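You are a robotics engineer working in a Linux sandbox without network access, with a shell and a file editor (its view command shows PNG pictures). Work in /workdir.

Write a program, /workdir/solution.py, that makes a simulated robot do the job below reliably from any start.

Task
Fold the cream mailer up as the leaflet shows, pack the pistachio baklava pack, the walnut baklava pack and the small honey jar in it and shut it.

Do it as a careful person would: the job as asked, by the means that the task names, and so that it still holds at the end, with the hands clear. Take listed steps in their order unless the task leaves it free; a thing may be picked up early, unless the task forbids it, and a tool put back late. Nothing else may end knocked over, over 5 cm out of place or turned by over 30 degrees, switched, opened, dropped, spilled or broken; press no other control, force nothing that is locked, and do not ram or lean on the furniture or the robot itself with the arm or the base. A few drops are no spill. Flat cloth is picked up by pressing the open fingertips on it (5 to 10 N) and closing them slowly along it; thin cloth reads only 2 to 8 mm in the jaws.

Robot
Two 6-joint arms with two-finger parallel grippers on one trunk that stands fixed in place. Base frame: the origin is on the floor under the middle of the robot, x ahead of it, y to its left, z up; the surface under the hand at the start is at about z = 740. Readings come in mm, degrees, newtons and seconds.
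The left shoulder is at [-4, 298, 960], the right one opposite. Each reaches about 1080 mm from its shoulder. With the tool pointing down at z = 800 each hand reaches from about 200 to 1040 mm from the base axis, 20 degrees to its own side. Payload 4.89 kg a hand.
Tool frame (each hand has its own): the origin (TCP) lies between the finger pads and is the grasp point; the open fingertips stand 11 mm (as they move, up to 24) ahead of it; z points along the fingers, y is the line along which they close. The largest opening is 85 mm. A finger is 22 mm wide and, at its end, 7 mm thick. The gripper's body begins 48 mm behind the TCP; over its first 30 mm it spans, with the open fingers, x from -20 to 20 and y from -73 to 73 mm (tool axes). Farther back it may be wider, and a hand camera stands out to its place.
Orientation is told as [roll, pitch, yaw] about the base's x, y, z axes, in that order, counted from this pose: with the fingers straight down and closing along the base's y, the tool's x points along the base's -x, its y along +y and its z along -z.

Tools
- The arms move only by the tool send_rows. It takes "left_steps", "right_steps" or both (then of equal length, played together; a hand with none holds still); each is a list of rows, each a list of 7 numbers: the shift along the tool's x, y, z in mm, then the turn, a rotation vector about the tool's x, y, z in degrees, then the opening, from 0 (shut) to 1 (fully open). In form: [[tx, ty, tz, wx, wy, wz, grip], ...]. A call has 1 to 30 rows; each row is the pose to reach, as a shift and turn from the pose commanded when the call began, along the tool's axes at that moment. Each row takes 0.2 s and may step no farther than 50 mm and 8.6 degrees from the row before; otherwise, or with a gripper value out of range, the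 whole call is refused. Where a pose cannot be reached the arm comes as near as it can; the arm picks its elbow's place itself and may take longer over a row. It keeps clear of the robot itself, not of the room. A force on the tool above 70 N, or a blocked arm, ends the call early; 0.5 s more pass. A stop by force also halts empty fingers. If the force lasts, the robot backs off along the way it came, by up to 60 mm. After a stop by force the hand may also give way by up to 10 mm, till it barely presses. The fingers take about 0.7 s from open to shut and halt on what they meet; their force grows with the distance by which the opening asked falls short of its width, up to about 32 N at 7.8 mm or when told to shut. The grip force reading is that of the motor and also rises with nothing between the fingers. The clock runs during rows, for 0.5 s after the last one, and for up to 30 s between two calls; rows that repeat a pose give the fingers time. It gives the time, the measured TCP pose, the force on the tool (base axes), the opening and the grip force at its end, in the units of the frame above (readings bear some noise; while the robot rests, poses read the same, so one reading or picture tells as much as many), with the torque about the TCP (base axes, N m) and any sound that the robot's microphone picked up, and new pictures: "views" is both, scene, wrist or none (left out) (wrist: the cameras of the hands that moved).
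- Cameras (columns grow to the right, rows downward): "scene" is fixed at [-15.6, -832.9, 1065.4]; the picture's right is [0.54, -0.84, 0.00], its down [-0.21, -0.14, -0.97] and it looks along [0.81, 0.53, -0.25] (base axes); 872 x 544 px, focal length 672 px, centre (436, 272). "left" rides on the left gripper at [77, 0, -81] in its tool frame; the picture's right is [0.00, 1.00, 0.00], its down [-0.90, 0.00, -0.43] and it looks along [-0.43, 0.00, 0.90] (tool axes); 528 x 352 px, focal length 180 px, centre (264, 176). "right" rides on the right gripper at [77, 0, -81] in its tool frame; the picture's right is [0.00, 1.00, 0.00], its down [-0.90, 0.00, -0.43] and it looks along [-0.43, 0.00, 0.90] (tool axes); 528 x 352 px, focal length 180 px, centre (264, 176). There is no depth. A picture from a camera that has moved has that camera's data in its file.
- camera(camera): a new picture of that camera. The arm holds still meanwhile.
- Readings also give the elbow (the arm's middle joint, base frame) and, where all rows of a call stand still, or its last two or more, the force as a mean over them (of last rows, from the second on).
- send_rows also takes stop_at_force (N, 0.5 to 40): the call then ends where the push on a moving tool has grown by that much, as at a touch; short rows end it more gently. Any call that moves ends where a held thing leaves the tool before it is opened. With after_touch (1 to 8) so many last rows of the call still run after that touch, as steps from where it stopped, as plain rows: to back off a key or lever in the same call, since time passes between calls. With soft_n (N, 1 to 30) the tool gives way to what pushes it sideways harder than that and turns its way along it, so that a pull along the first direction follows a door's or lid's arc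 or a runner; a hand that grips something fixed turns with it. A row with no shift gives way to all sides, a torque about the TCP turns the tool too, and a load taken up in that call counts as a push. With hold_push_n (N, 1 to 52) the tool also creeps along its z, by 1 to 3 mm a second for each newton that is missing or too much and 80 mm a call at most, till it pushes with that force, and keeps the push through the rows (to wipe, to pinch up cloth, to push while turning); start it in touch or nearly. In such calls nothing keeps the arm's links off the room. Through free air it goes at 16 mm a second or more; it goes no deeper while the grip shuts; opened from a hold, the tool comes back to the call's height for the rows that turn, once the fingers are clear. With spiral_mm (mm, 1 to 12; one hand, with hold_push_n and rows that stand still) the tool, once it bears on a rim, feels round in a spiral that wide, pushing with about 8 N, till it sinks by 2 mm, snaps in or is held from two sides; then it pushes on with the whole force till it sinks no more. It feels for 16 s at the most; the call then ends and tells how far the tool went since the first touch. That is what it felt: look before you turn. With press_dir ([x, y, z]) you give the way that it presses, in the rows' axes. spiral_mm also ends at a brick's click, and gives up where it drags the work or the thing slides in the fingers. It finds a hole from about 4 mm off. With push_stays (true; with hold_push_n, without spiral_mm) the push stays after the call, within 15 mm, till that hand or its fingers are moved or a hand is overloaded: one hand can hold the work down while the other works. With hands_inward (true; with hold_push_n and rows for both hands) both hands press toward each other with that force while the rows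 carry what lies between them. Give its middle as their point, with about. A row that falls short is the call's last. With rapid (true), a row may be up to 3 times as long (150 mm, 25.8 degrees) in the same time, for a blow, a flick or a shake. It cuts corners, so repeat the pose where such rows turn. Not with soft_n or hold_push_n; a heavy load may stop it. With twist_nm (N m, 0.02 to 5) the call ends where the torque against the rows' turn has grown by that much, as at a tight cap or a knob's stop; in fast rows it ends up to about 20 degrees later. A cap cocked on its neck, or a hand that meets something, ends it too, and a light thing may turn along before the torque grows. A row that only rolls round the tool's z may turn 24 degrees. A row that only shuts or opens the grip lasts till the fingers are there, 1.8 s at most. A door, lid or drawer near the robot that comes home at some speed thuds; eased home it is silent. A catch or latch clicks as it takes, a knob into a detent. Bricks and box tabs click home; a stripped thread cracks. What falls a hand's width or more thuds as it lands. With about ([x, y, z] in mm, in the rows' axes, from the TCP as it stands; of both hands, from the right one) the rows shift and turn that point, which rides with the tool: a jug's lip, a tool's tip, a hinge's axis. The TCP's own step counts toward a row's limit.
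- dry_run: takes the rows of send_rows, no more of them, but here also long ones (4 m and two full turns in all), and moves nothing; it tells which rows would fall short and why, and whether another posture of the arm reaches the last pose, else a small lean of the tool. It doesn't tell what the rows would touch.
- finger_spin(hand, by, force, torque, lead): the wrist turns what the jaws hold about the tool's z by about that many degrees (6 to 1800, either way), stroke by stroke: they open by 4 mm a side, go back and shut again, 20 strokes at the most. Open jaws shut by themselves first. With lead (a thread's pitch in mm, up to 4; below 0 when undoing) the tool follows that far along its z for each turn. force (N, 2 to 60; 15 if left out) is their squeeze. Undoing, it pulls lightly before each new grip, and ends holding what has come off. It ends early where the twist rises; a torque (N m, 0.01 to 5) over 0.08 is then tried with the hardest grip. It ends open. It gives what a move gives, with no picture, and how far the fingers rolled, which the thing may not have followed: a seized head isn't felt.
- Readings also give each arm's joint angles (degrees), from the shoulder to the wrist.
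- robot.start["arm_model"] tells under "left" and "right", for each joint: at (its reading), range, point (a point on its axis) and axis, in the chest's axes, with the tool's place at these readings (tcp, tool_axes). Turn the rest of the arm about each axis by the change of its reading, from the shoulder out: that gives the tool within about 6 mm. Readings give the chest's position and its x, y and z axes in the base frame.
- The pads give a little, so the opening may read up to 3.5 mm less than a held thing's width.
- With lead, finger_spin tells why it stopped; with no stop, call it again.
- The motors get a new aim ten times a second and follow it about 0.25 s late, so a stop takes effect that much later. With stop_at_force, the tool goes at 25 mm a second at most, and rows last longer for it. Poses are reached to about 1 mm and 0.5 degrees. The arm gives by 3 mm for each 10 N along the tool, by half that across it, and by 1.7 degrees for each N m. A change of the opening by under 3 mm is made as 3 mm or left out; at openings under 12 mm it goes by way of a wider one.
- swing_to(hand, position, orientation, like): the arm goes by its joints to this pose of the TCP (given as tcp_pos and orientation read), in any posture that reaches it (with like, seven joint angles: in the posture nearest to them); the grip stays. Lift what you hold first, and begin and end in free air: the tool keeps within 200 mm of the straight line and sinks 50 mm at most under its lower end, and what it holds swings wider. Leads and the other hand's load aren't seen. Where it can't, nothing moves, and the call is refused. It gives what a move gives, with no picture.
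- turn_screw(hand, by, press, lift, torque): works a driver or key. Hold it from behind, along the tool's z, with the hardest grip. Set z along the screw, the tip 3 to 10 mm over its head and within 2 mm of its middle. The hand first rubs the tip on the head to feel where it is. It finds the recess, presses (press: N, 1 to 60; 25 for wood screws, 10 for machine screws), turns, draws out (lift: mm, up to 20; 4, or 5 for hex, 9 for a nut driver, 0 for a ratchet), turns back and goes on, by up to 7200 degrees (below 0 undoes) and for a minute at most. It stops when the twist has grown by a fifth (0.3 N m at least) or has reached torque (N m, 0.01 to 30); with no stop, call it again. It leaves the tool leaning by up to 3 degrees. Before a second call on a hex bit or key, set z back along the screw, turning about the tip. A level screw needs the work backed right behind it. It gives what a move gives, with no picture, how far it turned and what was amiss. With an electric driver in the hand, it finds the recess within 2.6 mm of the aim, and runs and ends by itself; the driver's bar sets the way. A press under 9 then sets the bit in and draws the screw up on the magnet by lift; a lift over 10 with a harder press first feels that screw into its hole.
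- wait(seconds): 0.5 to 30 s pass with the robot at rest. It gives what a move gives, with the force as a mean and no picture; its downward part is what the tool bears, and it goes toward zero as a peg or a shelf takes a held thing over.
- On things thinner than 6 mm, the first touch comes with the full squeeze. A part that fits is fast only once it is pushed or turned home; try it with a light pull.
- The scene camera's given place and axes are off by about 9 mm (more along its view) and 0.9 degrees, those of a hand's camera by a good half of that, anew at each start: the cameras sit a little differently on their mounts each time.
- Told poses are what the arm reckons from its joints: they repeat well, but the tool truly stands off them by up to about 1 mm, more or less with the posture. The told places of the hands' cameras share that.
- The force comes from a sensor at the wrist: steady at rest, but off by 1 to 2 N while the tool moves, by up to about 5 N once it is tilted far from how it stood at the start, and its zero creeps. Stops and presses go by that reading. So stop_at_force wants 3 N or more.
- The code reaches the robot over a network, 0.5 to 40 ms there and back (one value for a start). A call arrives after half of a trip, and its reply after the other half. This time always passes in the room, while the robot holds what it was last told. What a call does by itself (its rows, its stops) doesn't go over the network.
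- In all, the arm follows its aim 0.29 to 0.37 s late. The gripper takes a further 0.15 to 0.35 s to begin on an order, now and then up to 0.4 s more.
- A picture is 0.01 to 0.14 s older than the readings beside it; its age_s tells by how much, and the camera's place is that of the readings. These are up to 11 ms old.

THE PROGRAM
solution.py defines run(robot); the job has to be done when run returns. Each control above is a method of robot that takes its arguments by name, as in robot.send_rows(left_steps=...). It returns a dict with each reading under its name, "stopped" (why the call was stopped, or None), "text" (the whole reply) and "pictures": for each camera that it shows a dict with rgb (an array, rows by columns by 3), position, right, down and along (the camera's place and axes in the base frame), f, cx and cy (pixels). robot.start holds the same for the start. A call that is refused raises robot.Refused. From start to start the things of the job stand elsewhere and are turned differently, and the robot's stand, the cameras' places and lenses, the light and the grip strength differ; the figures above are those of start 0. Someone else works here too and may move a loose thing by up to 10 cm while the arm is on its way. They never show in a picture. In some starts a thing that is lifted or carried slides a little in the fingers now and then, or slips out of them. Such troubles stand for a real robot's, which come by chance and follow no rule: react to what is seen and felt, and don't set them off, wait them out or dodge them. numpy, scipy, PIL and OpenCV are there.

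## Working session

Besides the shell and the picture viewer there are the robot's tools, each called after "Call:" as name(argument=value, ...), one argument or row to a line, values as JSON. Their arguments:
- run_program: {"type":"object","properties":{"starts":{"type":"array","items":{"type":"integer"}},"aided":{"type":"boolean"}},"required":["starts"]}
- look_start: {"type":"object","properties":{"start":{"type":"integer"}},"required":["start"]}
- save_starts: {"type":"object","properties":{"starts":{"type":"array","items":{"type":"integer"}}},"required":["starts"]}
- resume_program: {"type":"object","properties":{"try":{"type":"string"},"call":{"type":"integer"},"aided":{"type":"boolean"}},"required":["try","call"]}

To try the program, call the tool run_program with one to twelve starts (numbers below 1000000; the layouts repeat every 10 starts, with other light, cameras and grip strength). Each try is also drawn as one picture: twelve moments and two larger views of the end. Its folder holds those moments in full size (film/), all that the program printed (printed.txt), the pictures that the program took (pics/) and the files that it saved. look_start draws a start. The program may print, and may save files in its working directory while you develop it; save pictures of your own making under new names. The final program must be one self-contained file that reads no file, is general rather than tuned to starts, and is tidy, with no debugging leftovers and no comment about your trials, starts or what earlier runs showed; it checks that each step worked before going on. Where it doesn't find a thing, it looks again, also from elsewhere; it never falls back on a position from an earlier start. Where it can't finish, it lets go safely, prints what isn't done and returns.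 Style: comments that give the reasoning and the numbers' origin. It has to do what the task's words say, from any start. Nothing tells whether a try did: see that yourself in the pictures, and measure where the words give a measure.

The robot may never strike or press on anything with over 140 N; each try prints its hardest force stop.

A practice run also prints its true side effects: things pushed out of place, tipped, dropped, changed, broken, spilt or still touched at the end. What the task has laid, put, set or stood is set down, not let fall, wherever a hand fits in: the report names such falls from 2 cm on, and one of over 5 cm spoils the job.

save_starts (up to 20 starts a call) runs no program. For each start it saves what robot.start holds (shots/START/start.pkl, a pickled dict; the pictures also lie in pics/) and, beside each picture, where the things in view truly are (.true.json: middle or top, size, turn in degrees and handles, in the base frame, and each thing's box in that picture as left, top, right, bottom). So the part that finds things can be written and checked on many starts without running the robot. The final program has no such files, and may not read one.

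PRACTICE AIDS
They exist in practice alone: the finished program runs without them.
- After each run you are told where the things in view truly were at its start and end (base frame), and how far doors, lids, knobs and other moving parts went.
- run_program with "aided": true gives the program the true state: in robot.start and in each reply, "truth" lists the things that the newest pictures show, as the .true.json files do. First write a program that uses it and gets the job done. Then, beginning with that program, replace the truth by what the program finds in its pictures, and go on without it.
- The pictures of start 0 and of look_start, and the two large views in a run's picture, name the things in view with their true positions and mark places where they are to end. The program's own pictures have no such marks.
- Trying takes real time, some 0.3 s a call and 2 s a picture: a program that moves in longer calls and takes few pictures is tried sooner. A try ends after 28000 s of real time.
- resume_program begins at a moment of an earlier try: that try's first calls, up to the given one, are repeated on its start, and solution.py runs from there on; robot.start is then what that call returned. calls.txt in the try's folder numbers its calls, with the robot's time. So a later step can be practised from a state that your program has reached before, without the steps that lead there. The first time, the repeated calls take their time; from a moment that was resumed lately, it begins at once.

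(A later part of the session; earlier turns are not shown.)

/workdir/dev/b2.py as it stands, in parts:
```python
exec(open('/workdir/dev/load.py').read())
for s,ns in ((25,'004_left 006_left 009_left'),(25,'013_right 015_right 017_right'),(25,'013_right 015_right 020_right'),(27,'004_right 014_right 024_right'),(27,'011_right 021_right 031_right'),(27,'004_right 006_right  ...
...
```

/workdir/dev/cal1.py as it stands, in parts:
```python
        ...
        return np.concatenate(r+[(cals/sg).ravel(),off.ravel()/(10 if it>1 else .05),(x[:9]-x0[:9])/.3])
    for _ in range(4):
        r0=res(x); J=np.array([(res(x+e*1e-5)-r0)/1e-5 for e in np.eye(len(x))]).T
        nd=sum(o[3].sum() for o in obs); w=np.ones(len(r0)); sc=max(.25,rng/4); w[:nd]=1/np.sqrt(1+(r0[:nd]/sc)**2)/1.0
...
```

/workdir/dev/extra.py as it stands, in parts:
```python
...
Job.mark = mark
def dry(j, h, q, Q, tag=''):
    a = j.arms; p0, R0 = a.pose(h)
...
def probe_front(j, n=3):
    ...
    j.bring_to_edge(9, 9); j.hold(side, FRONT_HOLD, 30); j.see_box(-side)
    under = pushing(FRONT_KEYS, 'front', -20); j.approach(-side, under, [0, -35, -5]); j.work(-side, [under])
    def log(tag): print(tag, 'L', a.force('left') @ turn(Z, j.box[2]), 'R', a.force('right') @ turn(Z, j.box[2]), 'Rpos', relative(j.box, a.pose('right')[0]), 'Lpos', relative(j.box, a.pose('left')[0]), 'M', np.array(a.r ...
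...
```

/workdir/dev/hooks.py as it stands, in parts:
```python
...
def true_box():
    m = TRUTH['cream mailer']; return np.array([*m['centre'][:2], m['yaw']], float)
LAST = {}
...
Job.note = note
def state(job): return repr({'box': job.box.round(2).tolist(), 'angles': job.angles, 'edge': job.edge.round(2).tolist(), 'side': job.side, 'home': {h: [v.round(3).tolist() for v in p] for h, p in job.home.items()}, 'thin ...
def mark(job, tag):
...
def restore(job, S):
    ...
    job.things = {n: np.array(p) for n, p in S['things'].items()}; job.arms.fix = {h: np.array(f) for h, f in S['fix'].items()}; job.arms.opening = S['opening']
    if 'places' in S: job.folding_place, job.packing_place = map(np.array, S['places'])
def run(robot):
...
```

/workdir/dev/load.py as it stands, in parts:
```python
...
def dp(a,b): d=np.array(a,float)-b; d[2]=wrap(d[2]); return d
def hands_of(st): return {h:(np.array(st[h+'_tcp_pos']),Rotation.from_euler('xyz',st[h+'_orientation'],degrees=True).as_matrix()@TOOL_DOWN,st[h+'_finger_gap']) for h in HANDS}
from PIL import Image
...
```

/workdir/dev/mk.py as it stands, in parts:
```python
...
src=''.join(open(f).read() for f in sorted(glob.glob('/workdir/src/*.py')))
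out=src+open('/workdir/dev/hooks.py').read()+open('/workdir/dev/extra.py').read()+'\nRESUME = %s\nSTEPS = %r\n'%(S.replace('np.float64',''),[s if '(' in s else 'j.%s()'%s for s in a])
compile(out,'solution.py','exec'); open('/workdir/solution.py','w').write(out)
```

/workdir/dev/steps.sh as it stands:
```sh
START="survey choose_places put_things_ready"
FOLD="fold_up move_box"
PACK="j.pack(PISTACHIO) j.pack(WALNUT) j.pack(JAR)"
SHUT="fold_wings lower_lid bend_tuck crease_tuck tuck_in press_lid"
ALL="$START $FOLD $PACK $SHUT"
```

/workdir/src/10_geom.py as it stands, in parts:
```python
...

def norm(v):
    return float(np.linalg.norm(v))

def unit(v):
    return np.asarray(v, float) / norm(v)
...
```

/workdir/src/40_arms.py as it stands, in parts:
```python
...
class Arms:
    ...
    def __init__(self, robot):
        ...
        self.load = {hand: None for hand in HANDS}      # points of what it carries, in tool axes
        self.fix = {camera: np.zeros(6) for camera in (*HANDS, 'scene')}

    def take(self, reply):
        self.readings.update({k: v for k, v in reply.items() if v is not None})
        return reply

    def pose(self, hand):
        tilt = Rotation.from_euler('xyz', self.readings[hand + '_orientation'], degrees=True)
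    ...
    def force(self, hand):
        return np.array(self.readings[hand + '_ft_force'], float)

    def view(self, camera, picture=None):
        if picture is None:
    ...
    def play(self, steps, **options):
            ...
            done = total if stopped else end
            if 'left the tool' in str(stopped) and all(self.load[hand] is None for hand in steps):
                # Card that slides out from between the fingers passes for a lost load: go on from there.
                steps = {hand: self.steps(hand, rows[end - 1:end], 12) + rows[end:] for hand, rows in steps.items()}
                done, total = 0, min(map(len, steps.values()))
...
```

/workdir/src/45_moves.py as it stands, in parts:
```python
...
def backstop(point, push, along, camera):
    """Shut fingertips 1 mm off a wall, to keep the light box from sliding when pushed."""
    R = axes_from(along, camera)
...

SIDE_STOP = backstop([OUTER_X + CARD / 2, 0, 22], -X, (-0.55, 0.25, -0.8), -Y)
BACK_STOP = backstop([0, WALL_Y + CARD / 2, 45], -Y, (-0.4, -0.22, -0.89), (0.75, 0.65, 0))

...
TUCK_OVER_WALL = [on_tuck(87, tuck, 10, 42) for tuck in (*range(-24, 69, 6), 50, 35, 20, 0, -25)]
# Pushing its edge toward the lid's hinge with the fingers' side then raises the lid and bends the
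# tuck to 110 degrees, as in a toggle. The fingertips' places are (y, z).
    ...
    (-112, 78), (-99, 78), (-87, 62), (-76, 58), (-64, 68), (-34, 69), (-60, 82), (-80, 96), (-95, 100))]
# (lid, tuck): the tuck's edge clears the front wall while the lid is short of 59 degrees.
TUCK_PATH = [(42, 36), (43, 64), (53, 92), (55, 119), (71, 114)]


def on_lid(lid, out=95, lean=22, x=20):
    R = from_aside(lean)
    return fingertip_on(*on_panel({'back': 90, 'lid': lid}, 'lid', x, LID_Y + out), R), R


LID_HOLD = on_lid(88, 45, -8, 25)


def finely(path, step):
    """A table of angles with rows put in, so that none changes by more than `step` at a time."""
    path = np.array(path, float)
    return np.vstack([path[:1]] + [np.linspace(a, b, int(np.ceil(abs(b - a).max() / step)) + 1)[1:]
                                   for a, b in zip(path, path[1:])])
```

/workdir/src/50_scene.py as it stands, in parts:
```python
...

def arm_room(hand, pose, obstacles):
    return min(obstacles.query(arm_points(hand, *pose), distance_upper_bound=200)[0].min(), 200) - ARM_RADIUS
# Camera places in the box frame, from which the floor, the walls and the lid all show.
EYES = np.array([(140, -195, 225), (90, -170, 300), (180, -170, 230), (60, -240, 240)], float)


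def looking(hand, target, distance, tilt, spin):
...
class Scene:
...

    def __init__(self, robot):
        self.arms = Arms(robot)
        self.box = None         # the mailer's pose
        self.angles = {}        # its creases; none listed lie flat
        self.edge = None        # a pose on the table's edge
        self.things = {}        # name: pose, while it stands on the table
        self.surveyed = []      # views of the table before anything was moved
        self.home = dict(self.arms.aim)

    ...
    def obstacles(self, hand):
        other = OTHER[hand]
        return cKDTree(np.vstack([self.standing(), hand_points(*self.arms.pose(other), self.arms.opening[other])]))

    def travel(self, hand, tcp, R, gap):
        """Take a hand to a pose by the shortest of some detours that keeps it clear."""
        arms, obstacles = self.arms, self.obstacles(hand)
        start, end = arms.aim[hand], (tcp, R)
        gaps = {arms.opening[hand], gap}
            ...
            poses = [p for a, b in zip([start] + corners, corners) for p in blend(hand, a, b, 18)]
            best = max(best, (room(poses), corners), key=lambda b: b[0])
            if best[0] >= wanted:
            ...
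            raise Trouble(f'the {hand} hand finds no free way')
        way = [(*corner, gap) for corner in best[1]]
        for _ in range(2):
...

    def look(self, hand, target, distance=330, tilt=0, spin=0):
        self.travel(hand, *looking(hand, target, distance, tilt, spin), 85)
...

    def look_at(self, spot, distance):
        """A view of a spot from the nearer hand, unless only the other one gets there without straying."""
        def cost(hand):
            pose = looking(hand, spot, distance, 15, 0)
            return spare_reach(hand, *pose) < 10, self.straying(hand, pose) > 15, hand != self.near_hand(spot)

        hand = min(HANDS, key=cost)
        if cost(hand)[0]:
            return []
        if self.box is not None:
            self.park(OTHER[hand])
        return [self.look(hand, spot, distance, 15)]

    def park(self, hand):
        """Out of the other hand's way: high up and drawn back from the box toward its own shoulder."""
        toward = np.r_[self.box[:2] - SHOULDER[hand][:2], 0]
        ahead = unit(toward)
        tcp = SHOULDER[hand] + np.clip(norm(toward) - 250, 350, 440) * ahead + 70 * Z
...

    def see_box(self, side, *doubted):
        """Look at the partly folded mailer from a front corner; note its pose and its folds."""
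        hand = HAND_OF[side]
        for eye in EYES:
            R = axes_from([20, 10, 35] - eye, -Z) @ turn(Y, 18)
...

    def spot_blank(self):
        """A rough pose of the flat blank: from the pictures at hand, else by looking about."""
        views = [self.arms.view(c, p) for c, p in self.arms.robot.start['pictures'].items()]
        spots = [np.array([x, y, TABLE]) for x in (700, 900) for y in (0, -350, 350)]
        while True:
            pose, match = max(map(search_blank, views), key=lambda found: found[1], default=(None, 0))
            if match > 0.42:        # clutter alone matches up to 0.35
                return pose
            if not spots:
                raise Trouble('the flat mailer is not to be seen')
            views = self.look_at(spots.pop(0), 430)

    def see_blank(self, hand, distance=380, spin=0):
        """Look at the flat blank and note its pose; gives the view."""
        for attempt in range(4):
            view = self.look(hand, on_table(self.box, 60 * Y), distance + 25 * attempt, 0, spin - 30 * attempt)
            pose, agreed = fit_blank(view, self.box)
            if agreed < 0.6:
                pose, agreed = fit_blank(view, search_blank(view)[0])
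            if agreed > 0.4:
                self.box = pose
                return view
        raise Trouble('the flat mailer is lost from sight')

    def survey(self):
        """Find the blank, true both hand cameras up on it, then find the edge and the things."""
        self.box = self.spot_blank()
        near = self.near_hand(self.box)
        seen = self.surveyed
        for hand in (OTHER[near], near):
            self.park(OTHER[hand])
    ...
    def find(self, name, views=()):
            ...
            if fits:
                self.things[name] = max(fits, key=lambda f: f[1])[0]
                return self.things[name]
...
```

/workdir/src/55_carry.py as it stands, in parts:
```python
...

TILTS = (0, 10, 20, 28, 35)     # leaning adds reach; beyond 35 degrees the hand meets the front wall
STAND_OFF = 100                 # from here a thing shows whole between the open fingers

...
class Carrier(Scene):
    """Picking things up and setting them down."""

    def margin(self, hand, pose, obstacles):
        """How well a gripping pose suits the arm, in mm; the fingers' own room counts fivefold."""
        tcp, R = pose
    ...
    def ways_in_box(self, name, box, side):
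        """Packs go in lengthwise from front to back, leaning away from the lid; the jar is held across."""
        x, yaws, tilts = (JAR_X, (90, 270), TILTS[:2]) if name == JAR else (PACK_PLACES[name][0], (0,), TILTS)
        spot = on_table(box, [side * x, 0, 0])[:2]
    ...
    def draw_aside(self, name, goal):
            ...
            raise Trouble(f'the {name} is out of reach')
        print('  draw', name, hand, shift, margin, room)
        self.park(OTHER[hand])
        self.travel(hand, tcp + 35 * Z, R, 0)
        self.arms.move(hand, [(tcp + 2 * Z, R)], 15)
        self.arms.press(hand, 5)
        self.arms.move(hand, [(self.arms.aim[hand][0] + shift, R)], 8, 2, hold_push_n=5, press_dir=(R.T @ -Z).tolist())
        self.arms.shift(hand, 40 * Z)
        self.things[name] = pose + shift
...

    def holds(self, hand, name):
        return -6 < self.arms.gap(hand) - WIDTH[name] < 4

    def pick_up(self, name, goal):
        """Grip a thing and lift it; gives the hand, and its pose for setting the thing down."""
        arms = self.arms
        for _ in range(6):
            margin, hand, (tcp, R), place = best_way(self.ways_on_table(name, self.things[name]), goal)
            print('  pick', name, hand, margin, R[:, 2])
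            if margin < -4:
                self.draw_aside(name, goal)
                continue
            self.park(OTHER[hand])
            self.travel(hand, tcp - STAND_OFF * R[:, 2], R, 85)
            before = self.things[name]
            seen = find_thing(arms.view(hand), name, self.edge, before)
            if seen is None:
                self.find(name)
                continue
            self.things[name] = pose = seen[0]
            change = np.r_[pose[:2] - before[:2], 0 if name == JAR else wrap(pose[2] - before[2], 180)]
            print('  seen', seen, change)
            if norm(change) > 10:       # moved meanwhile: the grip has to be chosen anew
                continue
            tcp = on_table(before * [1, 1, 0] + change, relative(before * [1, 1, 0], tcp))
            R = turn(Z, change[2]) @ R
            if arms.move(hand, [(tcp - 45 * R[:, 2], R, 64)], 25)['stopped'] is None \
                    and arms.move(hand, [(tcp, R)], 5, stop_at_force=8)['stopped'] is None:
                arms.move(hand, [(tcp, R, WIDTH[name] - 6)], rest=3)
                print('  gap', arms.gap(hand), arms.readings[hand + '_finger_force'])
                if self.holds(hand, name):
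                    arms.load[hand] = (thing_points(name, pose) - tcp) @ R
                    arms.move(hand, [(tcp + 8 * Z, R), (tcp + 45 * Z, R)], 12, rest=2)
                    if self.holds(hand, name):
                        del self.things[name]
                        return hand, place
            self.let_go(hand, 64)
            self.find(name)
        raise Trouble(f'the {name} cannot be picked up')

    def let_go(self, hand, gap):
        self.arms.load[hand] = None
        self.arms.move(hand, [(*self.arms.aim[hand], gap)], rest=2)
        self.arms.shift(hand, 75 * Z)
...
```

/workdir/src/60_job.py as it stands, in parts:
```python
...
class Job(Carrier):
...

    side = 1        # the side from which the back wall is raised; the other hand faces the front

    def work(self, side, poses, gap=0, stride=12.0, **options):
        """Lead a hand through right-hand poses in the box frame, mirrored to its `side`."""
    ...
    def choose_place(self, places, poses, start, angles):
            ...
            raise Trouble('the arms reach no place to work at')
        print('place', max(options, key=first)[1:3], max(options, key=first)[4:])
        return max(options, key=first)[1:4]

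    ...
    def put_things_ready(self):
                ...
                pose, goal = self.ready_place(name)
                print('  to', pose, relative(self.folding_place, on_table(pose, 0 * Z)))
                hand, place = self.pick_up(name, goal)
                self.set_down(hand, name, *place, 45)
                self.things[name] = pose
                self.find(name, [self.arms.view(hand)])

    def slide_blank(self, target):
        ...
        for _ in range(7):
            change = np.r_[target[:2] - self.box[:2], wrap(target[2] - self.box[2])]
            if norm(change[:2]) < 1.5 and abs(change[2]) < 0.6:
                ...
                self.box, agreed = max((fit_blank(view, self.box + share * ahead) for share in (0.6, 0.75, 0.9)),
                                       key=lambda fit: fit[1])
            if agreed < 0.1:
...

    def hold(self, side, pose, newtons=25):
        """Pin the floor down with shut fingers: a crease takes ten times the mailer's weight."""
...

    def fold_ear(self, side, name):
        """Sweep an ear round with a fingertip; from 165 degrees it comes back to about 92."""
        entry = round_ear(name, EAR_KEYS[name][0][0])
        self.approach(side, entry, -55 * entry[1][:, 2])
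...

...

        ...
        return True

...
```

```bash
cd /workdir && python3 - <<'E'
def edit(p, *pairs):
    s=open(p).read()
    for a,b in pairs:
        if isinstance(a,tuple):
            i=s.index(a[0]); j=s.index(a[1],i) if a[1] else len(s); s=s[:i]+b+s[j:]
        else:
            assert s.count(a)==1,(p,a,s.count(a)); s=s.replace(a,b)
    open(p,'w').write(s)
import inspect
open('dev/ed.py','w').write('''def edit(p, *pairs):
    s=open(p).read()
    for a,b in pairs:
        if isinstance(a,tuple):
            i=s.index(a[0]); j=s.index(a[1],i) if a[1] else len(s); s=s[:i]+b+s[j:]
        else:
            assert s.count(a)==1,(p,a,s.count(a)); s=s.replace(a,b)
    open(p,'w').write(s)
''')
edit('src/10_geom.py',
("def unit(v):", '''def apart(a, b):
    """Shift and turn from one pose (x, y, yaw) on the table to another."""
    return np.r_[b[:2] - a[:2], wrap(b[2] - a[2])]


def unit(v):'''))
edit('src/40_arms.py',
("        self.fix = {camera: np.zeros(6) for camera in (*HANDS, 'scene')}\n",
"""        self.fix = {camera: np.zeros(6) for camera in (*HANDS, 'scene')}
        self.clicks = 0         # heard so far
        self.jolts = 0          # calls so far that ended at the robot's own force limit
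"""),
("        return reply\n\n    def pose(", """        self.clicks += str(reply.get('heard')).count('click')
        self.jolts += bool(re.search('its limit|blocked', str(reply.get('stopped'))))
        return reply

    def pose("""),
("""            if 'left the tool' in str(stopped) and all(self.load[hand] is None for hand in steps):
                # Card that slides out from between the fingers passes for a lost load: go on from there.
""","""            if 'left the tool' in str(stopped) and not any(map(self.has_lost, steps)):
                # Card that slides out from between the fingers passes for a lost load: go on from there.
"""),
("    def view(self, camera", '''    def grips(self, hand):
        """Whether something keeps the fingers from closing as far as they were told."""
        return self.gap(hand) > self.opening[hand] + 2

    def has_lost(self, hand):
        return self.load[hand] is not None and not self.grips(hand)

    def view(self, camera'''),
)
edit('src/50_scene.py',
("def arm_room(", '''def robot_points(hand, pose, gap):
    """Points on a hand and on the skin of its wrist and forearm."""
    ball = np.vstack([np.eye(3), -np.eye(3), BOX_CORNERS / np.sqrt(3)])
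    skin = arm_points(hand, *pose)[2:, None] + (ARM_RADIUS - 10) * ball
    return np.vstack([hand_points(*pose, gap), skin.reshape(-1, 3)])


def arm_room('''),
("np.vstack([self.standing(), hand_points(*self.arms.pose(other), self.arms.opening[other])]))",
 "np.vstack([self.standing(), robot_points(other, self.arms.pose(other), self.arms.opening[other])]))"),
(("    def travel(", "        start, end = arms.aim"), '''    def free_way(self, hand, tcp, R, gap):
        """Corners of the shortest of some detours to a pose that keeps the hand clear."""
        arms, obstacles = self.arms, self.obstacles(hand)
'''),
(("        way = [(*corner, gap) for corner in best[1]]", "    def look(self"), '''        return [(*corner, gap) for corner in best[1]]

    def travel(self, hand, tcp, R, gap):
        """Take a hand to a pose, or as far as it gets before it loses its load."""
        for _ in range(3):
            self.arms.fly(hand, self.free_way(hand, tcp, R, gap), rest=2)
            if norm(self.arms.pose(hand)[0] - tcp) < 3 or self.arms.has_lost(hand):
                return
        raise Trouble(f'the {hand} hand does not get where it should')

'''),
("""        if self.box is not None:
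            self.park(OTHER[hand])
""","        self.park(OTHER[hand])\n"),
("""        toward = np.r_[self.box[:2] - SHOULDER[hand][:2], 0]
""","""        work = self.home[hand][0] if self.box is None else self.box
        toward = np.r_[work[:2] - SHOULDER[hand][:2], 0]
"""),
(("    def spot_blank", "    def survey"), '''    def spot_blank(self):
        """A rough pose of the flat blank: from the pictures at hand, else by looking about."""
        pictures = self.arms.robot.start['pictures']
        found = [search_blank(self.arms.view(camera, pictures[camera]))
                 for camera in (*HANDS, 'scene') if camera in pictures]
        spots = [np.array([x, y, TABLE]) for x in (700, 900) for y in (0, -350, 350)]
        while True:
            for pose, _ in found:
                # Clutter matches up to 0.47, so it takes one good view or two that agree.
                if sum(match for other, match in found if norm(apart(pose, other) * [1, 1, 6]) < 90) > 0.55:
                    return pose
            if not spots:
                raise Trouble('the flat mailer is not to be seen')
            found += map(search_blank, self.look_at(spots.pop(0), 430))

    def see_blank(self, hand, distance=380, spin=0):
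        """Look at the flat blank and note its pose; gives the view."""
        # A camera that is not yet trued up may be 15 mm off, so that less of the rim agrees.
        enough = 0.4 if self.arms.fix[hand].any() else 0.15
        for attempt in range(4):
            view = self.look(hand, on_table(self.box, 60 * Y), distance + 25 * attempt, 0, spin - 30 * attempt)
            fit = fit_blank(view, self.box)
            if fit[1] < 0.6:
                fit = max(fit, fit_blank(view, search_blank(view)[0]), key=last)
            if fit[1] > enough:
                self.box = fit[0]
                return view
        raise Trouble('the flat mailer is lost from sight')

'''),
)
edit('src/10_geom.py',("def norm(v):","def last(items):\n    return items[-1]\n\n\ndef norm(v):"))
E
sed -i 's/key=lambda b: b\[0\]/key=first/; s/key=lambda found: found\[1\]/key=last/; s/key=lambda f: f\[1\]/key=last/; s/key=lambda fit: fit\[1\]/key=last/' src/*.py; grep -n "lambda" src/*.py | cut -c1-150 | head -30
```

```text
src/30_vision.py:154:            pose = robust_step(lambda p: rim_misfit(view, p, edges), pose, reach / 3,
src/30_vision.py:155:                               lambda p: (p - start) / 30)
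src/30_vision.py:175:            x = robust_step(lambda v: np.concatenate(misfits(v)), x, reach / 4,
src/30_vision.py:176:                            lambda v: v[3:] / told_error)
src/30_vision.py:209:        fit = least_squares(lambda k: k[0] + k[1] * hits[:, 0] - hits[:, 1], [0, 0], loss='cauchy').x
src/37_folded.py:119:        x = robust_step(lambda v: ((outline.drawn(*state(v))[0] - lines) * across).sum(1) * weight,
src/37_folded.py:120:                        x, reach / 5, lambda v: (v - start) / doubt)
src/37_folded.py:131:    fit = max((refine(view, start, expected, spreads) for start in starts), key=lambda fit: fit.evidence)
src/37_folded.py:134:        trial = max(trials, key=lambda a: Outline(view, fit.pose, a, with_children(name)).evidence(fit.pose, a, 1.0))
src/50_scene.py:190:        return min(HANDS, key=lambda hand: norm(point[:2] - SHOULDER[hand][:2]))
src/55_carry.py:46:        for view in sorted(self.surveyed, key=lambda view: norm(view.eye - points.mean(0))):
src/60_job.py:88:        hand = max(now, key=lambda key: now[key][0])[0]
```

```bash
cd /workdir && python3 - <<'E'
exec(open('dev/ed.py').read())
edit('src/50_scene.py',
("EYES = np.array([(140, -195, 225), (90, -170, 300), (180, -170, 230), (60, -240, 240)], float)\n",
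"""EYES = np.array([(140, -195, 225), (90, -170, 300), (180, -170, 230), (60, -240, 240)], float)
HIGH_EYES = np.array([(25, -115, 300), (50, -140, 330), (90, -170, 300)], float)     # to see what is in it
"""),
(("    def look(self", "    def park("), '''    def look_at(self, spot, distance):
        """A view of a spot from the nearer hand, unless only the other one gets there without straying."""
        obstacles, options = cKDTree(self.standing()), []
        for hand, more, spin in product(HANDS, (0, 80), (0, 60, -60)):
            pose = looking(hand, spot, distance + more, 15, spin)
            if self.clearance(hand, pose, 85, obstacles) > 30:
                options.append(((self.straying(hand, pose) > 15, hand != self.near_hand(spot), more), hand, pose))
        if not options:
            return []
        _, hand, pose = min(options, key=first)
        self.park(OTHER[hand])
        self.travel(hand, *pose, 85)
        return [self.arms.view(hand)]

'''),
("""            view = self.look(hand, on_table(self.box, 60 * Y), distance + 25 * attempt, 0, spin - 30 * attempt)
""","""            middle = on_table(self.box, 60 * Y)
            self.travel(hand, *looking(hand, middle, distance + 25 * attempt, 0, spin - 30 * attempt), 85)
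            view = self.arms.view(hand)
"""),
("def see_box(self, side, *doubted):","def see_box(self, side, *doubted, eyes=EYES):"),
("for eye in EYES:","for eye in eyes:"),
)
edit('src/55_carry.py',
("TILTS = (0, 10, 20, 28, 35)     # leaning adds reach; beyond 35 degrees the hand meets the front wall\nSTAND_OFF = 100                 #",
 "# Leaning adds reach. Beyond 35 degrees the hand meets the box's front wall, beyond 45 the table.\nTILTS = (0, 10, 20, 28, 35, 45)\nSTAND_OFF = 100     #"),
("(0,), TILTS)","(0,), TILTS[:-1])"),
("""        self.arms.press(hand, 5)
        self.arms.move(hand, [(self.arms.aim[hand][0] + shift, R)], 8, 2, hold_push_n=5, press_dir=(R.T @ -Z).tolist())
""","""        self.arms.press(hand, 11)       # the reading of a leaning hand may be 5 N off
        self.arms.move(hand, [(self.arms.aim[hand][0] + shift, R)], 8, 2,
                       hold_push_n=11, press_dir=(R.T @ -Z).tolist())
"""),
(("    def holds(", None), '''    def pick_up(self, name, goal):
        """Grip a thing and lift it; gives the hand, and its pose for setting the thing down."""
        for _ in range(8):
            margin, hand, grip, place = best_way(self.ways_on_table(name, self.things[name]), goal)
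            print('  pick', name, hand, margin, grip[1][:, 2])      # dev
            if margin < -4:
                self.draw_aside(name, goal)
            elif self.lift(name, hand, *grip):
                return hand, place
        raise Trouble(f'the {name} cannot be picked up')

    def lift(self, name, hand, tcp, R):
        """One try at a grip; if it fails, the thing's pose is noted anew."""
        arms, before = self.arms, self.things[name]
        self.park(OTHER[hand])
        self.travel(hand, tcp - STAND_OFF * R[:, 2], R, 85)
        seen = find_thing(arms.view(hand), name, self.edge, before)
        if seen is None:
            self.find(name)
            return False
        self.things[name] = pose = seen[0]
        change = np.r_[pose[:2] - before[:2], 0 if name == JAR else wrap(pose[2] - before[2], 180)]
        print('  seen', seen, change)       # dev
        if norm(change) > 10:       # moved meanwhile: the grip has to be chosen anew
            return False
        tcp, R = on_table(before + change, relative(before, tcp)), turn(Z, change[2]) @ R
        if not (arms.move(hand, [(tcp - 45 * R[:, 2], R, 64)], 25)['stopped']
                or arms.move(hand, [(tcp, R)], 5, stop_at_force=8)['stopped']):
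            arms.move(hand, [(tcp, R, WIDTH[name] - 7)], rest=3)
            print('  gap', arms.gap(hand), arms.readings[hand + '_finger_force'])       # dev
            if abs(arms.gap(hand) - WIDTH[name]) < 4:
                arms.load[hand] = (thing_points(name, pose) - tcp) @ R
                arms.move(hand, [(tcp + 8 * Z, R), (tcp + 40 * Z, R)], 12, rest=2)
                if arms.grips(hand):
                    self.origin = tcp, R
                    del self.things[name]
                    return True
        self.let_go(hand, 64)
        self.find(name)
        return False

    def let_go(self, hand, gap):
        self.arms.load[hand] = None
        self.arms.move(hand, [(*self.arms.aim[hand], gap)], rest=2)
        self.arms.shift(hand, 75 * Z)

    def set_down(self, hand, name, tcp, R, over):
        """Carry a thing to `over` mm above its place and lower it till it stands; tells if it got there.

        Where it is let go, or lost on the way, is noted as its pose.
        """
        arms = self.arms
        self.travel(hand, tcp + over * Z, R, arms.opening[hand])
        self.held(hand, name, tcp, R)       # dev
        if arms.grips(hand):
            arms.move(hand, [(tcp + 12 * Z, R)], 5, stop_at_force=6)
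        if arms.grips(hand) and arms.pose(hand)[0][2] < tcp[2] + 18:
            arms.move(hand, [(tcp - 4 * Z, R)], 3, stop_at_force=4)
        print('  down', arms.pose(hand)[0] - tcp, arms.force(hand))     # dev
        if arms.grips(hand) and arms.pose(hand)[0][2] > tcp[2] + 18:      # something is in the way
            arms.move(hand, [(tcp + over * Z, R)], 12)
            if norm(tcp - self.origin[0]) < 1:
                raise Trouble(f'the {name} finds no place to stand')
            self.set_down(hand, name, *self.origin, 40)
            return False
        held = arms.grips(hand)
        self.things[name] = np.r_[arms.pose(hand)[0][:2], 0]
        self.let_go(hand, WIDTH[name] + 7)
        return held
'''),
)
edit('src/60_job.py',
("""                self.set_down(hand, name, *place, 45)
                self.things[name] = pose
""","""                self.set_down(hand, name, *place, 40)
"""),
("for _ in range(3):\n                print('ready?', name, self.readiness(name, self.things[name]))","for _ in range(4):\n                print('ready?', name, self.readiness(name, self.things[name]))      # dev"),
("relative(self.folding_place, on_table(pose, 0 * Z)))\n","relative(self.folding_place, on_table(pose, 0 * Z)))     # dev\n"),
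("max(options, key=first)[4:])\n","max(options, key=first)[4:])      # dev\n"),
("change = np.r_[target[:2] - self.box[:2], wrap(target[2] - self.box[2])]","change = apart(self.box, target)"),
("np.r_[end[:2] - start[:2], wrap(end[2] - start[2])]","apart(start, end)"),
("the other hand faces the front\n","the other hand faces the front\n    holder = None   # the side whose hand is pinning the card down\n"),
(("    def hold(self", "    def fold_ear"), '''    def hold(self, side, pose, newtons):
        """Bear on the card with shut fingers; tells whether they got there without meeting anything."""
        self.approach(side, pose, -120 * pose[1][:, 2])
        self.work(side, [(pose[0] + Z, pose[1])], stride=5, stop_at_force=8)
        self.holder = side
        arrived = norm(self.arms.pose(HAND_OF[side])[0] - self.in_base(side, *pose)[0]) < 8
        if arrived:
            self.arms.press(HAND_OF[side], newtons)
        return arrived

    def release(self):
        """Take the holding hand's load off straight up, so as not to drag the card, then back out."""
        if self.holder is not None:
            hand, self.holder = HAND_OF[self.holder], None
            tcp, R = self.arms.aim[hand]
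            self.arms.fly(hand, [(tcp + k * Z, R) for k in (3, 6, 10)] + [(tcp + 20 * Z - 110 * R[:, 2], R)], 30)

    def pin_floor(self, side, pose=FLOOR_HOLD):
        """Have one hand press on the floor, as a crease takes ten times the mailer's weight."""
        for _ in range(4):
            hand = HAND_OF[side]
            if (self.holder == side and self.arms.force(hand)[2] > 20
                    and norm(self.arms.pose(hand)[0] - self.in_base(side, *pose)[0]) < 14):
                return
            self.release()
            self.hold(side, pose, 31)
            self.see_box(-side)
        raise Trouble('the mailer cannot be held down')

    def overbend(self, side, keys, name, start):
        """Push a wall over and let it come back; tells whether that went without a jolt.

        Hand and wall give by some 13 degrees. From 130 on the ears bear on the side panels,
        which jolts the holding hand unless it goes slowly.
        """
        jolts = self.arms.jolts
        self.work(side, [pushing(keys, name, a) for a in np.r_[np.linspace(start, 121, 17), 124:164:1.5]])
        self.arms.wait(10)      # a crease held this long comes back 8 degrees less
        self.note('  peak')
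        self.work(side, [pushing(keys, name, a) for a in np.linspace(157, 68, 12)])
        return self.arms.jolts == jolts

    def raise_back_wall(self):
        side, arms = self.side, self.arms
        self.bring_to_edge()
        edge, under = self.edge_y(), pushing(BACK_KEYS, 'back', 42)
        tilts = np.arange(0, max(38 - self.angles.get('back', 0), 1), 4)
        self.approach(side, under, [110, 10, 40])
        self.approach(-side, see_saw(edge, 0), [0, -10, 25], 85)
        self.work(-side, [see_saw(edge, tilt) for tilt in tilts], 85, 6, rest=1)
        self.work(side, [(under[0] + [70, 10, 5], under[1]), under], rest=1)
        self.work(-side, [see_saw(edge, tilt - 6) for tilt in tilts[::-1]], 85, 6)
        arms.press(HAND_OF[-side], 28)
        self.holder = -side
        self.note('held')
        smooth = self.overbend(side, BACK_KEYS, 'back', 46)
        self.leave(side, [90, 30, 60])
        self.release()
        self.angles.update({'back': 85, 'lid': -8, 'tuck': 0, ('wing', side): 8, ('wing', -side): 0,
                            ('back ear', 1): -17, ('back ear', -1): -17})
        self.see_box(side, 'back')
        return smooth and self.angles['back'] > 76

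    def raise_front_wall(self):
        side = self.side
        self.bring_to_edge(9, 9)
        self.pin_floor(side, FRONT_HOLD)
        under = pushing(FRONT_KEYS, 'front', -20)
        self.approach(-side, under, [0, -35, -5])
        self.work(-side, [under])
        smooth = self.overbend(-side, FRONT_KEYS, 'front', -10)
        self.leave(-side, [0, -50, 50])
        self.angles.update({'front': 88, ('front ear', 1): -27, ('front ear', -1): -27})
        self.see_box(-side, 'front')
        self.release()
        return smooth and self.angles['front'] > 83

'''),
("        entry = round_ear(name, EAR_KEYS[name][0][0])\n","        self.pin_floor(-side)\n        entry = round_ear(name, EAR_KEYS[name][0][0])\n"),
("return self.angles[name, side] > 65","return self.angles[name, side] > 75"),
(("    def roll_side", "    # ------------------------------------------------------------ steps 6"), '''    def roll_side(self, side):
        """Raise a side wall, roll it over the ears and press it till both its tabs click."""
        self.pin_floor(-side)
        if side == self.side:       # the first side's top strip then keeps both walls upright
            for name in WALL_KEYS:
                self.right_wall(side, name)
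            self.see_box(side)
            self.pin_floor(-side)
        clicks = self.arms.clicks
        self.approach(side, SIDE_LIFT[0], [-10, -35, 10], 85)
        self.work(side, SIDE_LIFT + SIDE_OVER + SIDE_DOWN, stride=8)
        self.work(side, SIDE_PINCH, stride=3, rest=4)
        self.note('pinched %.1f' % self.arms.gap(HAND_OF[side]))
        tcp, R, gap = jaws(75, 30, 8, 13, 20)
        self.work(side, [(tcp, R)], gap, rest=2)
        self.work(side, [(tcp - 85 * R[:, 2], R, gap), (STRIP_PRESS[0] + 10 * Z, STRIP_PRESS[1]), STRIP_PRESS], stride=20)
        self.arms.press(HAND_OF[side], 24, 11)
        self.leave(side, [0, 0, 40])
        chain = [(name, side) for name in ('outer', 'top', 'inner')]
        self.angles.update(dict.fromkeys(chain + [(name, side) for name in EAR_KEYS], 90))
        if self.arms.clicks >= clicks + 2:
            self.see_box(side)
            return True
        self.angles.update({chain[1]: 40, chain[2]: 62})        # how they spring back if the tabs missed
        self.see_box(side, chain[0])
        if self.angles[chain[0]] > 82:
            self.angles.update(dict.fromkeys(chain, 90))
        return self.angles[chain[0]] > 82

    def fold_up(self):
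        side = self.side
        insist('the back wall does not stand', self.raise_back_wall)
        self.mark('back')       # dev
        insist('the front wall does not stand', self.raise_front_wall)
        self.mark('front')      # dev
        for s, name in product((-side, side), EAR_KEYS):
            insist(f'a {name} is not folded in', self.fold_ear, s, name)
        self.mark('ears')       # dev
        for s in (side, -side):
            insist('a side wall does not lock', self.roll_side, s)
        self.release()

    # ------------------------------------------------------------ packing

    def move_box(self):
        """Draw the box by a side wall from the table's edge to where it is packed."""
        hand = HAND_OF[self.side]
        self.park(OTHER[hand])
        self.approach(self.side, WALL_GRIP, 60 * Z, WALL_GRIP[2])
        if not self.work(self.side, [WALL_GRIP], stride=5, stop_at_force=8)['stopped']:
            self.work(self.side, [(*WALL_GRIP[:2], 4)], rest=4)
            if self.arms.grips(hand):
                way = [self.in_base(self.side, *WALL_GRIP[:2], box) for box in glide(self.box, self.packing_place, 10)]
                self.arms.move(hand, way, 8, rest=2)
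                self.box = self.packing_place
        self.let_go(hand, WALL_GRIP[2])
        self.see_box(self.side)
        return self.in_place()

    def in_place(self):
        return norm(apart(self.box, self.packing_place) * [1, 1, 3]) < 30

    def see_inside(self, name):
        """A thing's pose in the box frame, mirrored as the hand poses are, or None if it is not in the box."""
        expected = np.r_[on_table(self.box, [self.side * JAR_X, 0, 0])[:2], 0]
        for skip in range(2):
            view = self.see_box(self.side, eyes=HIGH_EYES[skip:])
            seen = find_thing(view, name, self.edge, expected, CARD)
            self.inside(name, view, seen)       # dev
            if seen is not None:
                x, y, _ = relative(self.box, on_table(seen[0], np.zeros(3)))
                if abs(x) < WING_X and abs(y) < WALL_Y:
                    return np.array([self.side * x, y, wrap(seen[0][2] - self.box[2] - 90, 180)])
        return None

    def put_in(self, name):
        if not self.in_place():
            insist('the box is not where it can be packed', self.move_box)
        hand, place = self.pick_up(name, self.ways_in_box(name, self.box, self.side))
        self.set_down(hand, name, *place, 80)
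        lost_at = self.things.pop(name)
        self.park(HAND_OF[-self.side])
        self.contents[name] = self.see_inside(name)
        if self.contents[name] is None:
            self.things[name] = lost_at
            self.find(name)
        return self.contents[name] is not None

    def nudge(self, name):
        """Push a pack aside along the floor; the light box may follow by a few mm."""
        side, (x, _, yaw), goal = self.side, self.contents[name], PACK_PLACES[name][1]
        entry = nudging(x + 7 + 11 * abs(np.tan(np.radians(yaw))))
        self.approach(side, entry, 65 * Z, entry[2])
        if not self.work(side, [entry], stride=5, stop_at_force=8)['stopped']:
            self.work(side, [nudging(goal)], stride=5, rest=2)
            self.work(side, [nudging(goal + 4)])
        self.leave(side, 70 * Z)
        seen = self.see_inside(name)
        if seen is not None:
            self.contents[name] = seen
        return self.contents[name][0] < goal + 10

    def pack(self, name):
        insist(f'the {name} is not in the box', self.put_in, name)
        if name != JAR:
            insist(f'the {name} leaves no room for the rest', self.nudge, name)

'''),
("    side = 1        # the side from which the back wall is raised; the other hand faces the front\n    holder = None   # the side whose hand is pinning the card down\n",
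'''    def __init__(self, robot):
        super().__init__(robot)
        self.side = 1           # the side from which the back wall is raised; the other hand faces the front
        self.holder = None      # the side whose hand is pinning the card down
        self.folding_place = self.packing_place = None
        self.swept = None       # points of the table that the work will pass over
        self.contents = {}      # name: pose in the box
'''),
("""        self.together([(tcp - back * R[:, 2], R) for back in (30, 15, 0, 0)], 50)
        self.together([(p, R) for p in np.linspace(tcp, path[0][0], 8)] + path[:1] * 3, np.r_[np.linspace(46, 14, 8), 0, 0, 0])
        self.note('gripped %.1f %.1f' % (self.arms.gap('left'), self.arms.gap('right')))
""","""        self.together([(tcp - back * R[:, 2], R) for back in (30, 15, 0, 0)], 50)
        self.together([(p, R) for p in np.linspace(tcp, path[0][0], 8)] + path[:1] * 3,
                      np.r_[np.linspace(46, 14, 8), 0, 0, 0])
        self.note('gripped %.1f %.1f' % (self.arms.gap('left'), self.arms.gap('right')))
        if not all(CARD - 1.5 < self.arms.gap(hand) < CARD + 6 for hand in HANDS):
            self.together(path[:1] * 3 + [(path[0][0] - back * R[:, 2], R) for back in (20, 40, 60)], 50)
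            self.see_box(self.side, 'lid', ('wing', 1), ('wing', -1))
            return False
"""),
("""        self.angles.update({'lid': 50, ('wing', 1): 88, ('wing', -1): 88})
""","""        self.angles.update({'lid': 50, ('wing', 1): 88, ('wing', -1): 88})
        return True
"""),
("""        self.hold(side, LID_HOLD, 7)
""","""        if not self.hold(side, LID_HOLD, 7):
            raise Trouble('the lid does not come down')
"""),
("""        self.leave(side, [0, 25, 35])
        self.angles.update({'lid': 69, 'tuck': 27})
        self.note('bent')
""","""        self.leave(side, [0, 25, 35])
        self.holder = None
        self.angles.update({'lid': 69, 'tuck': 25})
        self.see_box(side, 'lid', 'tuck')
"""),
(("    def crease_tuck", "def insist"), '''    def crease_tuck(self):
        side = self.side
        self.approach(side, BACK_STOP, [10, 25, 25])
        self.work(side, [BACK_STOP], rest=1)
        toggle = tuck_toggle(self.angles)
        self.approach(-side, toggle[0], [0, -10, 0])
        self.work(-side, toggle[:6], stride=5, rest=5)
        self.note('toggle')
        self.work(-side, toggle[6:], stride=7)
        self.angles.update({'lid': 44, 'tuck': 62})
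        self.see_box(-side, 'lid', 'tuck')
        return self.angles['lid'] < 55 and self.angles['tuck'] > 48

    def tuck_in(self):
        """Steer the tuck in behind the front wall and press the lid home."""
        side = self.side
        insist('the tuck is not bent in', self.crease_tuck)
        path = [on_tuck(*row, 25, 28) for row in finely(TUCK_PATH, 6)]
        self.approach(-side, path[0], [0, -5, 5])
        self.work(-side, path, stride=4, rest=1)
        self.note('tucked')
        tcp, R = path[-1]
        self.work(-side, [(tcp - y * Y, R) for y in (5, 10, 15, 25)] + [(tcp - 25 * Y + 50 * Z, R)])
        self.leave(side, [20, 30, 60])
        self.work(-side, [on_lid(58)], stride=20)
        self.work(-side, [on_lid(a) for a in np.linspace(61, 90, 12)], rest=1)
        self.arms.press(HAND_OF[-side], 10, 10)
        self.leave(-side, 60 * Z)
        self.angles.update({'lid': 90, 'tuck': 88})
        self.see_box(side, 'lid', 'tuck')
        return self.angles['lid'] > 84 and self.angles['tuck'] > 78

    def shut(self):
        if not self.in_place():
            insist('the box is not where it can be shut', self.move_box)
        insist('the wings cannot be gripped', self.fold_wings)
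        self.lower_lid()
        self.bend_tuck()
        self.mark('bent')       # dev
        insist('the lid does not stay shut', self.tuck_in)


'''),
("TUCK_TOGGLE[5]","tuck_toggle({})[5]"),
)
edit('src/45_moves.py',
(("# Pushing its edge toward", "def on_lid("), '''# (lid, tuck): the tuck's edge clears the front wall while the lid is short of 59 degrees.
TUCK_PATH = [(42, 36), (43, 64), (53, 92), (55, 119), (71, 114)]


def tuck_toggle(angles):
    """The fingers' side pushes the tuck's edge toward the lid's hinge, and comes back.

    As in a toggle, that raises the lid and bends the tuck to 119 degrees. The fingertips' places
    are (y, z); they start 16 mm or more below that edge and pass over the front wall.
    """
    low = on_panel({'back': 90, 'lid': 69, **angles}, 'tuck', 0, 282)[0][2] - 16
    places = [(y, min(z, low)) for y, z in ((-112, 78), (-99, 78), (-87, 62))]
    places += [(-76, 58), (-64, 68), (-34, 69), (-60, 82), (-80, 96), (-95, 100)]
    return [rear_edge_at(np.array([0, y, z]), 3) for y, z in places]


'''),
("SIDE_STOP = backstop([OUTER_X + CARD / 2, 0, 22], -X, (-0.55, 0.25, -0.8), -Y)\n",""),
("Shut fingertips 1 mm off a wall","Shut fingertips against a wall"),
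)
edit('src/55_carry.py',("        print('  draw', name, hand, shift, margin, room)\n","        print('  draw', name, hand, shift, margin, room)        # dev\n"),
('''    """Picking things up and setting them down."""
''','''    """Picking things up and setting them down."""

    origin = None       # the hand pose at which the thing in hand was picked up
'''))
s=open('dev/extra.py').read()
s=s[:s.index('def dry(')]+'''def grab(self, hand, v, **more):
    KEEP.append(dict(camera=hand, picture=v.picture, hands={h: (*self.arms.pose(h), self.arms.gap(h)) for h in HANDS}, fix=self.arms.fix[hand], box=self.box.copy(), edge=self.edge, side=self.side, angles=dict(self.angles), tbox=true_box() if TRUTH else None, things={n: TRUTH.get(n) for n in THINGS}, **more))
def held(self, hand, name, tcp, R):
    if not self.arms.grips(hand): return print('  lost', name)
    v = self.arms.view(hand); load = self.arms.load[hand]; grab(self, hand, v, held=name, load=load)
    if name in SEEN:
        p, Q = self.arms.pose(hand); mid = (load.min(0) + load.max(0)) / 2; t = TRUTH[name]
        print('  held', len(KEEP) - 1, 'off (tool)', (np.array(t['centre']) - p) @ Q - mid, 'tilt', t.get('tilt'))
Job.held = held
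def inside(self, name, v, seen):
    grab(self, HAND_OF[self.side], v, inside=name)
    t = TRUTH.get(name)
    print('  inside', len(KEEP) - 1, name[:4], None if seen is None else ('%.2f' % seen[1], relative(self.box, on_table(seen[0], 0 * Z))[:2]), 'true', relative(true_box(), t['centre']) if t else '')
Job.inside = inside
'''
open('dev/extra.py','w').write(s)
edit('dev/hooks.py',("'opening': {h: float(g)","'holder': job.holder, 'opening': {h: float(g)"),("    if 'places' in S:","    job.holder = S.get('holder')\n    if 'places' in S:"))
open('dev/steps.sh','w').write('''START="survey choose_places put_things_ready"
FOLD="fold_up"
PACK="j.pack(PISTACHIO) j.pack(WALNUT) j.pack(JAR)"
ALL="$START $FOLD $PACK shut"
''')
E
cat > dev/sim.py <<'E'
"""offline check of the planning with a perfect robot: sim.py start... (rN = random layout)"""
exec(open('/workdir/dev/load.py').read())
import traceback,io
_print=print; LOG=[]
def print(*a,**k): LOG.append(' '.join(map(str,a)))
class Fake:
    Refused=ValueError
    def __init__(s,st):
        s.start={k:v for k,v in st.items()}; s.aim={h:p[:2] for h,p in hands_of(st).items()}; s.g={h:85. for h in HANDS}; s.min={}; s.tag=''; s.t=0
    def low(s,k,v):
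        if v<s.min.get(k,(1e9,))[0]: s.min[k]=(round(float(v)),s.tag)
    def reply(s,**k):
        r={'stopped':None,'text':'','t':s.t,**k}
        for h in HANDS:
            p,R=s.aim[h]; r[h+'_tcp_pos']=p; r[h+'_orientation']=Rotation.from_matrix(R@TOOL_DOWN).as_euler('xyz',degrees=True); r[h+'_ft_force']=[0,0,30]; r[h+'_finger_force']=0
            g=s.g[h]; r[h+'_finger_gap']=g+7 if g in (37,35,4) else max(g,3)
        return r
    def wait(s,seconds): return s.reply()
    def send_rows(s,**o):
        st=[f.name for f in traceback.extract_stack()]; s.tag='/'.join(n for n in st[:-1] if n not in ('<module>','one','insist','<genexpr>','move','play','fly','work','approach'))[-60:]
        for h in HANDS:
            rows=o.get(h+'_steps')
            if rows is None: continue
            assert 1<=len(rows)<=30
            p0,R0=s.aim[h]; g=OTHER[h]; other=cKDTree(arm_points(g,*s.aim[g])); oh=hand_points(*s.aim[g],s.g[g])
            for r in rows:
                p,R=p0+R0@r[:3],R0@Rotation.from_rotvec(r[3:6],degrees=True).as_matrix()
                assert norm(p-s.aim[h][0])<=50 and norm(turn_vector(s.aim[h][1].T@R))<=8.6,s.tag
                s.aim[h]=p,R; s.g[h]=round(r[6]*85,3); A=arm_points(h,p,R)
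                s.low('reach',spare_reach(h,p,R)); s.low('spin',175-abs(spin_of(h,p,R))); s.low('stray',-s.job.straying(h,(p,R)))
                s.low('arm-arm',other.query(A)[0].min()-110); s.low('arm-hand',min(other.query(hand_points(p,R,s.g[h]))[0].min(),cKDTree(oh).query(A)[0].min())-55)
                s.t+=.2
        return s.reply(heard='click, click')
class V: pass
def fit_blank(v,p): return p,1.0
def fit_mailer(v,p,a,*r): return Fit(p,a,1,.6)
def calibrate(v,p): return np.ones(6),p[0],.1
def find_table_edge(*a): return W['edge']
def find_thing(v,n,e,expected=None,level=0): return (W[n].copy(),.9)
Arms.view=lambda s,*a:V()
class Sim(Job):
    def spot_blank(s): return W['box']
    def note(s,*a): pass
    keep=mark=inside=held=note
    def bare(s,P):
        q=relative(s.edge,P); return q[:,1].max()<340 and q[:,1].min()>0 and all(np.linalg.norm(P[:,:2]-W[n][:2],axis=1).min()>50 for n in THINGS)
    def set_down(s,hand,name,tcp,R,over):
        r=super().set_down(hand,name,tcp,R,over); c=R[:,1]; W[name]=np.r_[(tcp+tip_ahead(44)*R[:,2])[:2],np.degrees(np.arctan2(c[1],c[0]))+90]; return r
    def find(s,name,views=()):
        if name in s.things and s.drawn: W[name]=s.things[name]
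        return super().find(name,views)
    drawn=False
    def draw_aside(s,*a): s.drawn=True; super().draw_aside(*a); s.drawn=False
    def nudge(s,name):
        W[name]=np.r_[on_table(s.box,[s.side*PACK_PLACES[name][1],0,0])[:2],s.box[2]+90]; return super().nudge(name)
def one(a):
    global W
    rnd=a.startswith('r'); n=int(a.lstrip('r')); st,th=shot(n%20 if rnd else n); box=tp(th['cream mailer'])
    edge=np.array([607.8,-256,-135.]) if box[1]<0 else np.array([675,270,-90.])
    W={'box':box,'edge':edge,**{k:tp(th[k]) for k in THINGS}}
    if rnd:
        rng=np.random.default_rng(n); W['box']=box+rng.uniform(-1,1,3)*[20,20,15]; taken=on_table(W['box'],card_points({}))
        for k in THINGS:
            while True:
                q=W[k]+rng.uniform(-1,1,3)*[70,70,180]; P=thing_points(k,q)
                if cKDTree(taken[:,:2]).query(P[:,:2])[0].min()>20 and relative(edge,P)[:,1].min()>15: break
            W[k]=q; taken=np.vstack([taken,P])
    f=Fake(st); j=f.job=Sim(f); t=time.time(); LOG.clear(); res='ok'
    try:
        j.survey(); j.choose_places(); j.put_things_ready(); j.fold_up()
        for k in THINGS: j.pack(k)
        j.shut()
    except Trouble as e: res='TROUBLE %s at %s'%(e,'/'.join(x.name for x in traceback.extract_tb(e.__traceback__))[-80:]); pickle.dump((j.box,j.angles,j.things,j.edge,j.arms.aim,j.arms.load,j.arms.opening,j.home,W),open(f'/tmp/sim{a}.pkl','wb'))
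    open(f'/tmp/sim{a}.log','w').write('\n'.join(LOG))
    _print(a,res,'cpu %.0f'%(time.time()-t),'draws',sum('draw' in l for l in LOG),{k:v if v[0]<{'stray':-40,'reach':5,'spin':8}.get(k,15) else v[0] for k,v in f.min.items()},flush=True)
for a in sys.argv[1:]: one(a)
E
grep -h "^place\|edge'" runs/049_start2[069]/marks.txt | head -0; for s in 20 26; do head -1 runs/049_start$s/marks.txt | grep -o "'edge': [^]]*]"; done; export OMP_NUM_THREADS=1; (timeout 560 python3 dev/sim.py 0 1 3 4 25 > /tmp/a.txt 2>&1 &  timeout 560 python3 dev/sim.py 9 22 6 27 8 > /tmp/b.txt 2>&1; wait); cat /tmp/a.txt /tmp/b.txt
```

```text
'edge': [589.52, -274.65, -134.8]
'edge': [662.17, 329.42, -89.98]
0 ok cpu 11 draws 0 {'reach': 18, 'spin': 37, 'stray': (-72, 'fold_up/roll_side/right_wall/travel'), 'arm-arm': 42, 'arm-hand': 52}
1 TROUBLE the right hand finds no free way at ist/<genexpr>/raise_back_wall/bring_to_edge/slide_blank/approach/travel/free_way cpu 5 draws 0 {'reach': 33, 'spin': 110, 'stray': (-91, 'put_things_ready/set_down/set_down'), 'arm-arm': 143, 'arm-hand': 98}
3 TROUBLE the right hand finds no free way at one/pack/insist/<genexpr>/put_in/pick_up/lift/travel/free_way cpu 11 draws 1 {'reach': 16, 'spin': 86, 'stray': (-94, 'fold_up/roll_side/right_wall/travel'), 'arm-arm': 75, 'arm-hand': 66}
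4 TROUBLE there is no place to put the walnut baklava pack ready at one/put_things_ready/ready_place cpu 4 draws 0 {'reach': 31, 'spin': 110, 'stray': -1, 'arm-arm': 121, 'arm-hand': 80}
25 ok cpu 14 draws 0 {'reach': 17, 'spin': 37, 'stray': (-176, 'fold_up/fold_ear/travel'), 'arm-arm': 42, 'arm-hand': 52}
9 ok cpu 12 draws 0 {'reach': 33, 'spin': 72, 'stray': (-263, 'fold_up/roll_side/right_wall/travel'), 'arm-arm': 42, 'arm-hand': 52}
22 ok cpu 14 draws 0 {'reach': 30, 'spin': 75, 'stray': (-277, 'pack/put_in/set_down/set_down/travel'), 'arm-arm': 42, 'arm-hand': 52}
6 ok cpu 12 draws 0 {'reach': 12, 'spin': 38, 'stray': (-167, 'fold_up/fold_ear/travel'), 'arm-arm': 42, 'arm-hand': 52}
27 ok cpu 10 draws 0 {'reach': (2, 'fold_up/roll_side/right_wall/travel'), 'spin': 34, 'stray': (-59, 'fold_up/fold_ear/travel'), 'arm-arm': 42, 'arm-hand': 52}
8 TROUBLE the right hand finds no free way at one/pack/insist/<genexpr>/put_in/pick_up/lift/travel/free_way cpu 12 draws 0 {'reach': 24, 'spin': 86, 'stray': (-170, 'put_things_ready/set_down/set_down'), 'arm-arm': 74, 'arm-hand': 66}
```

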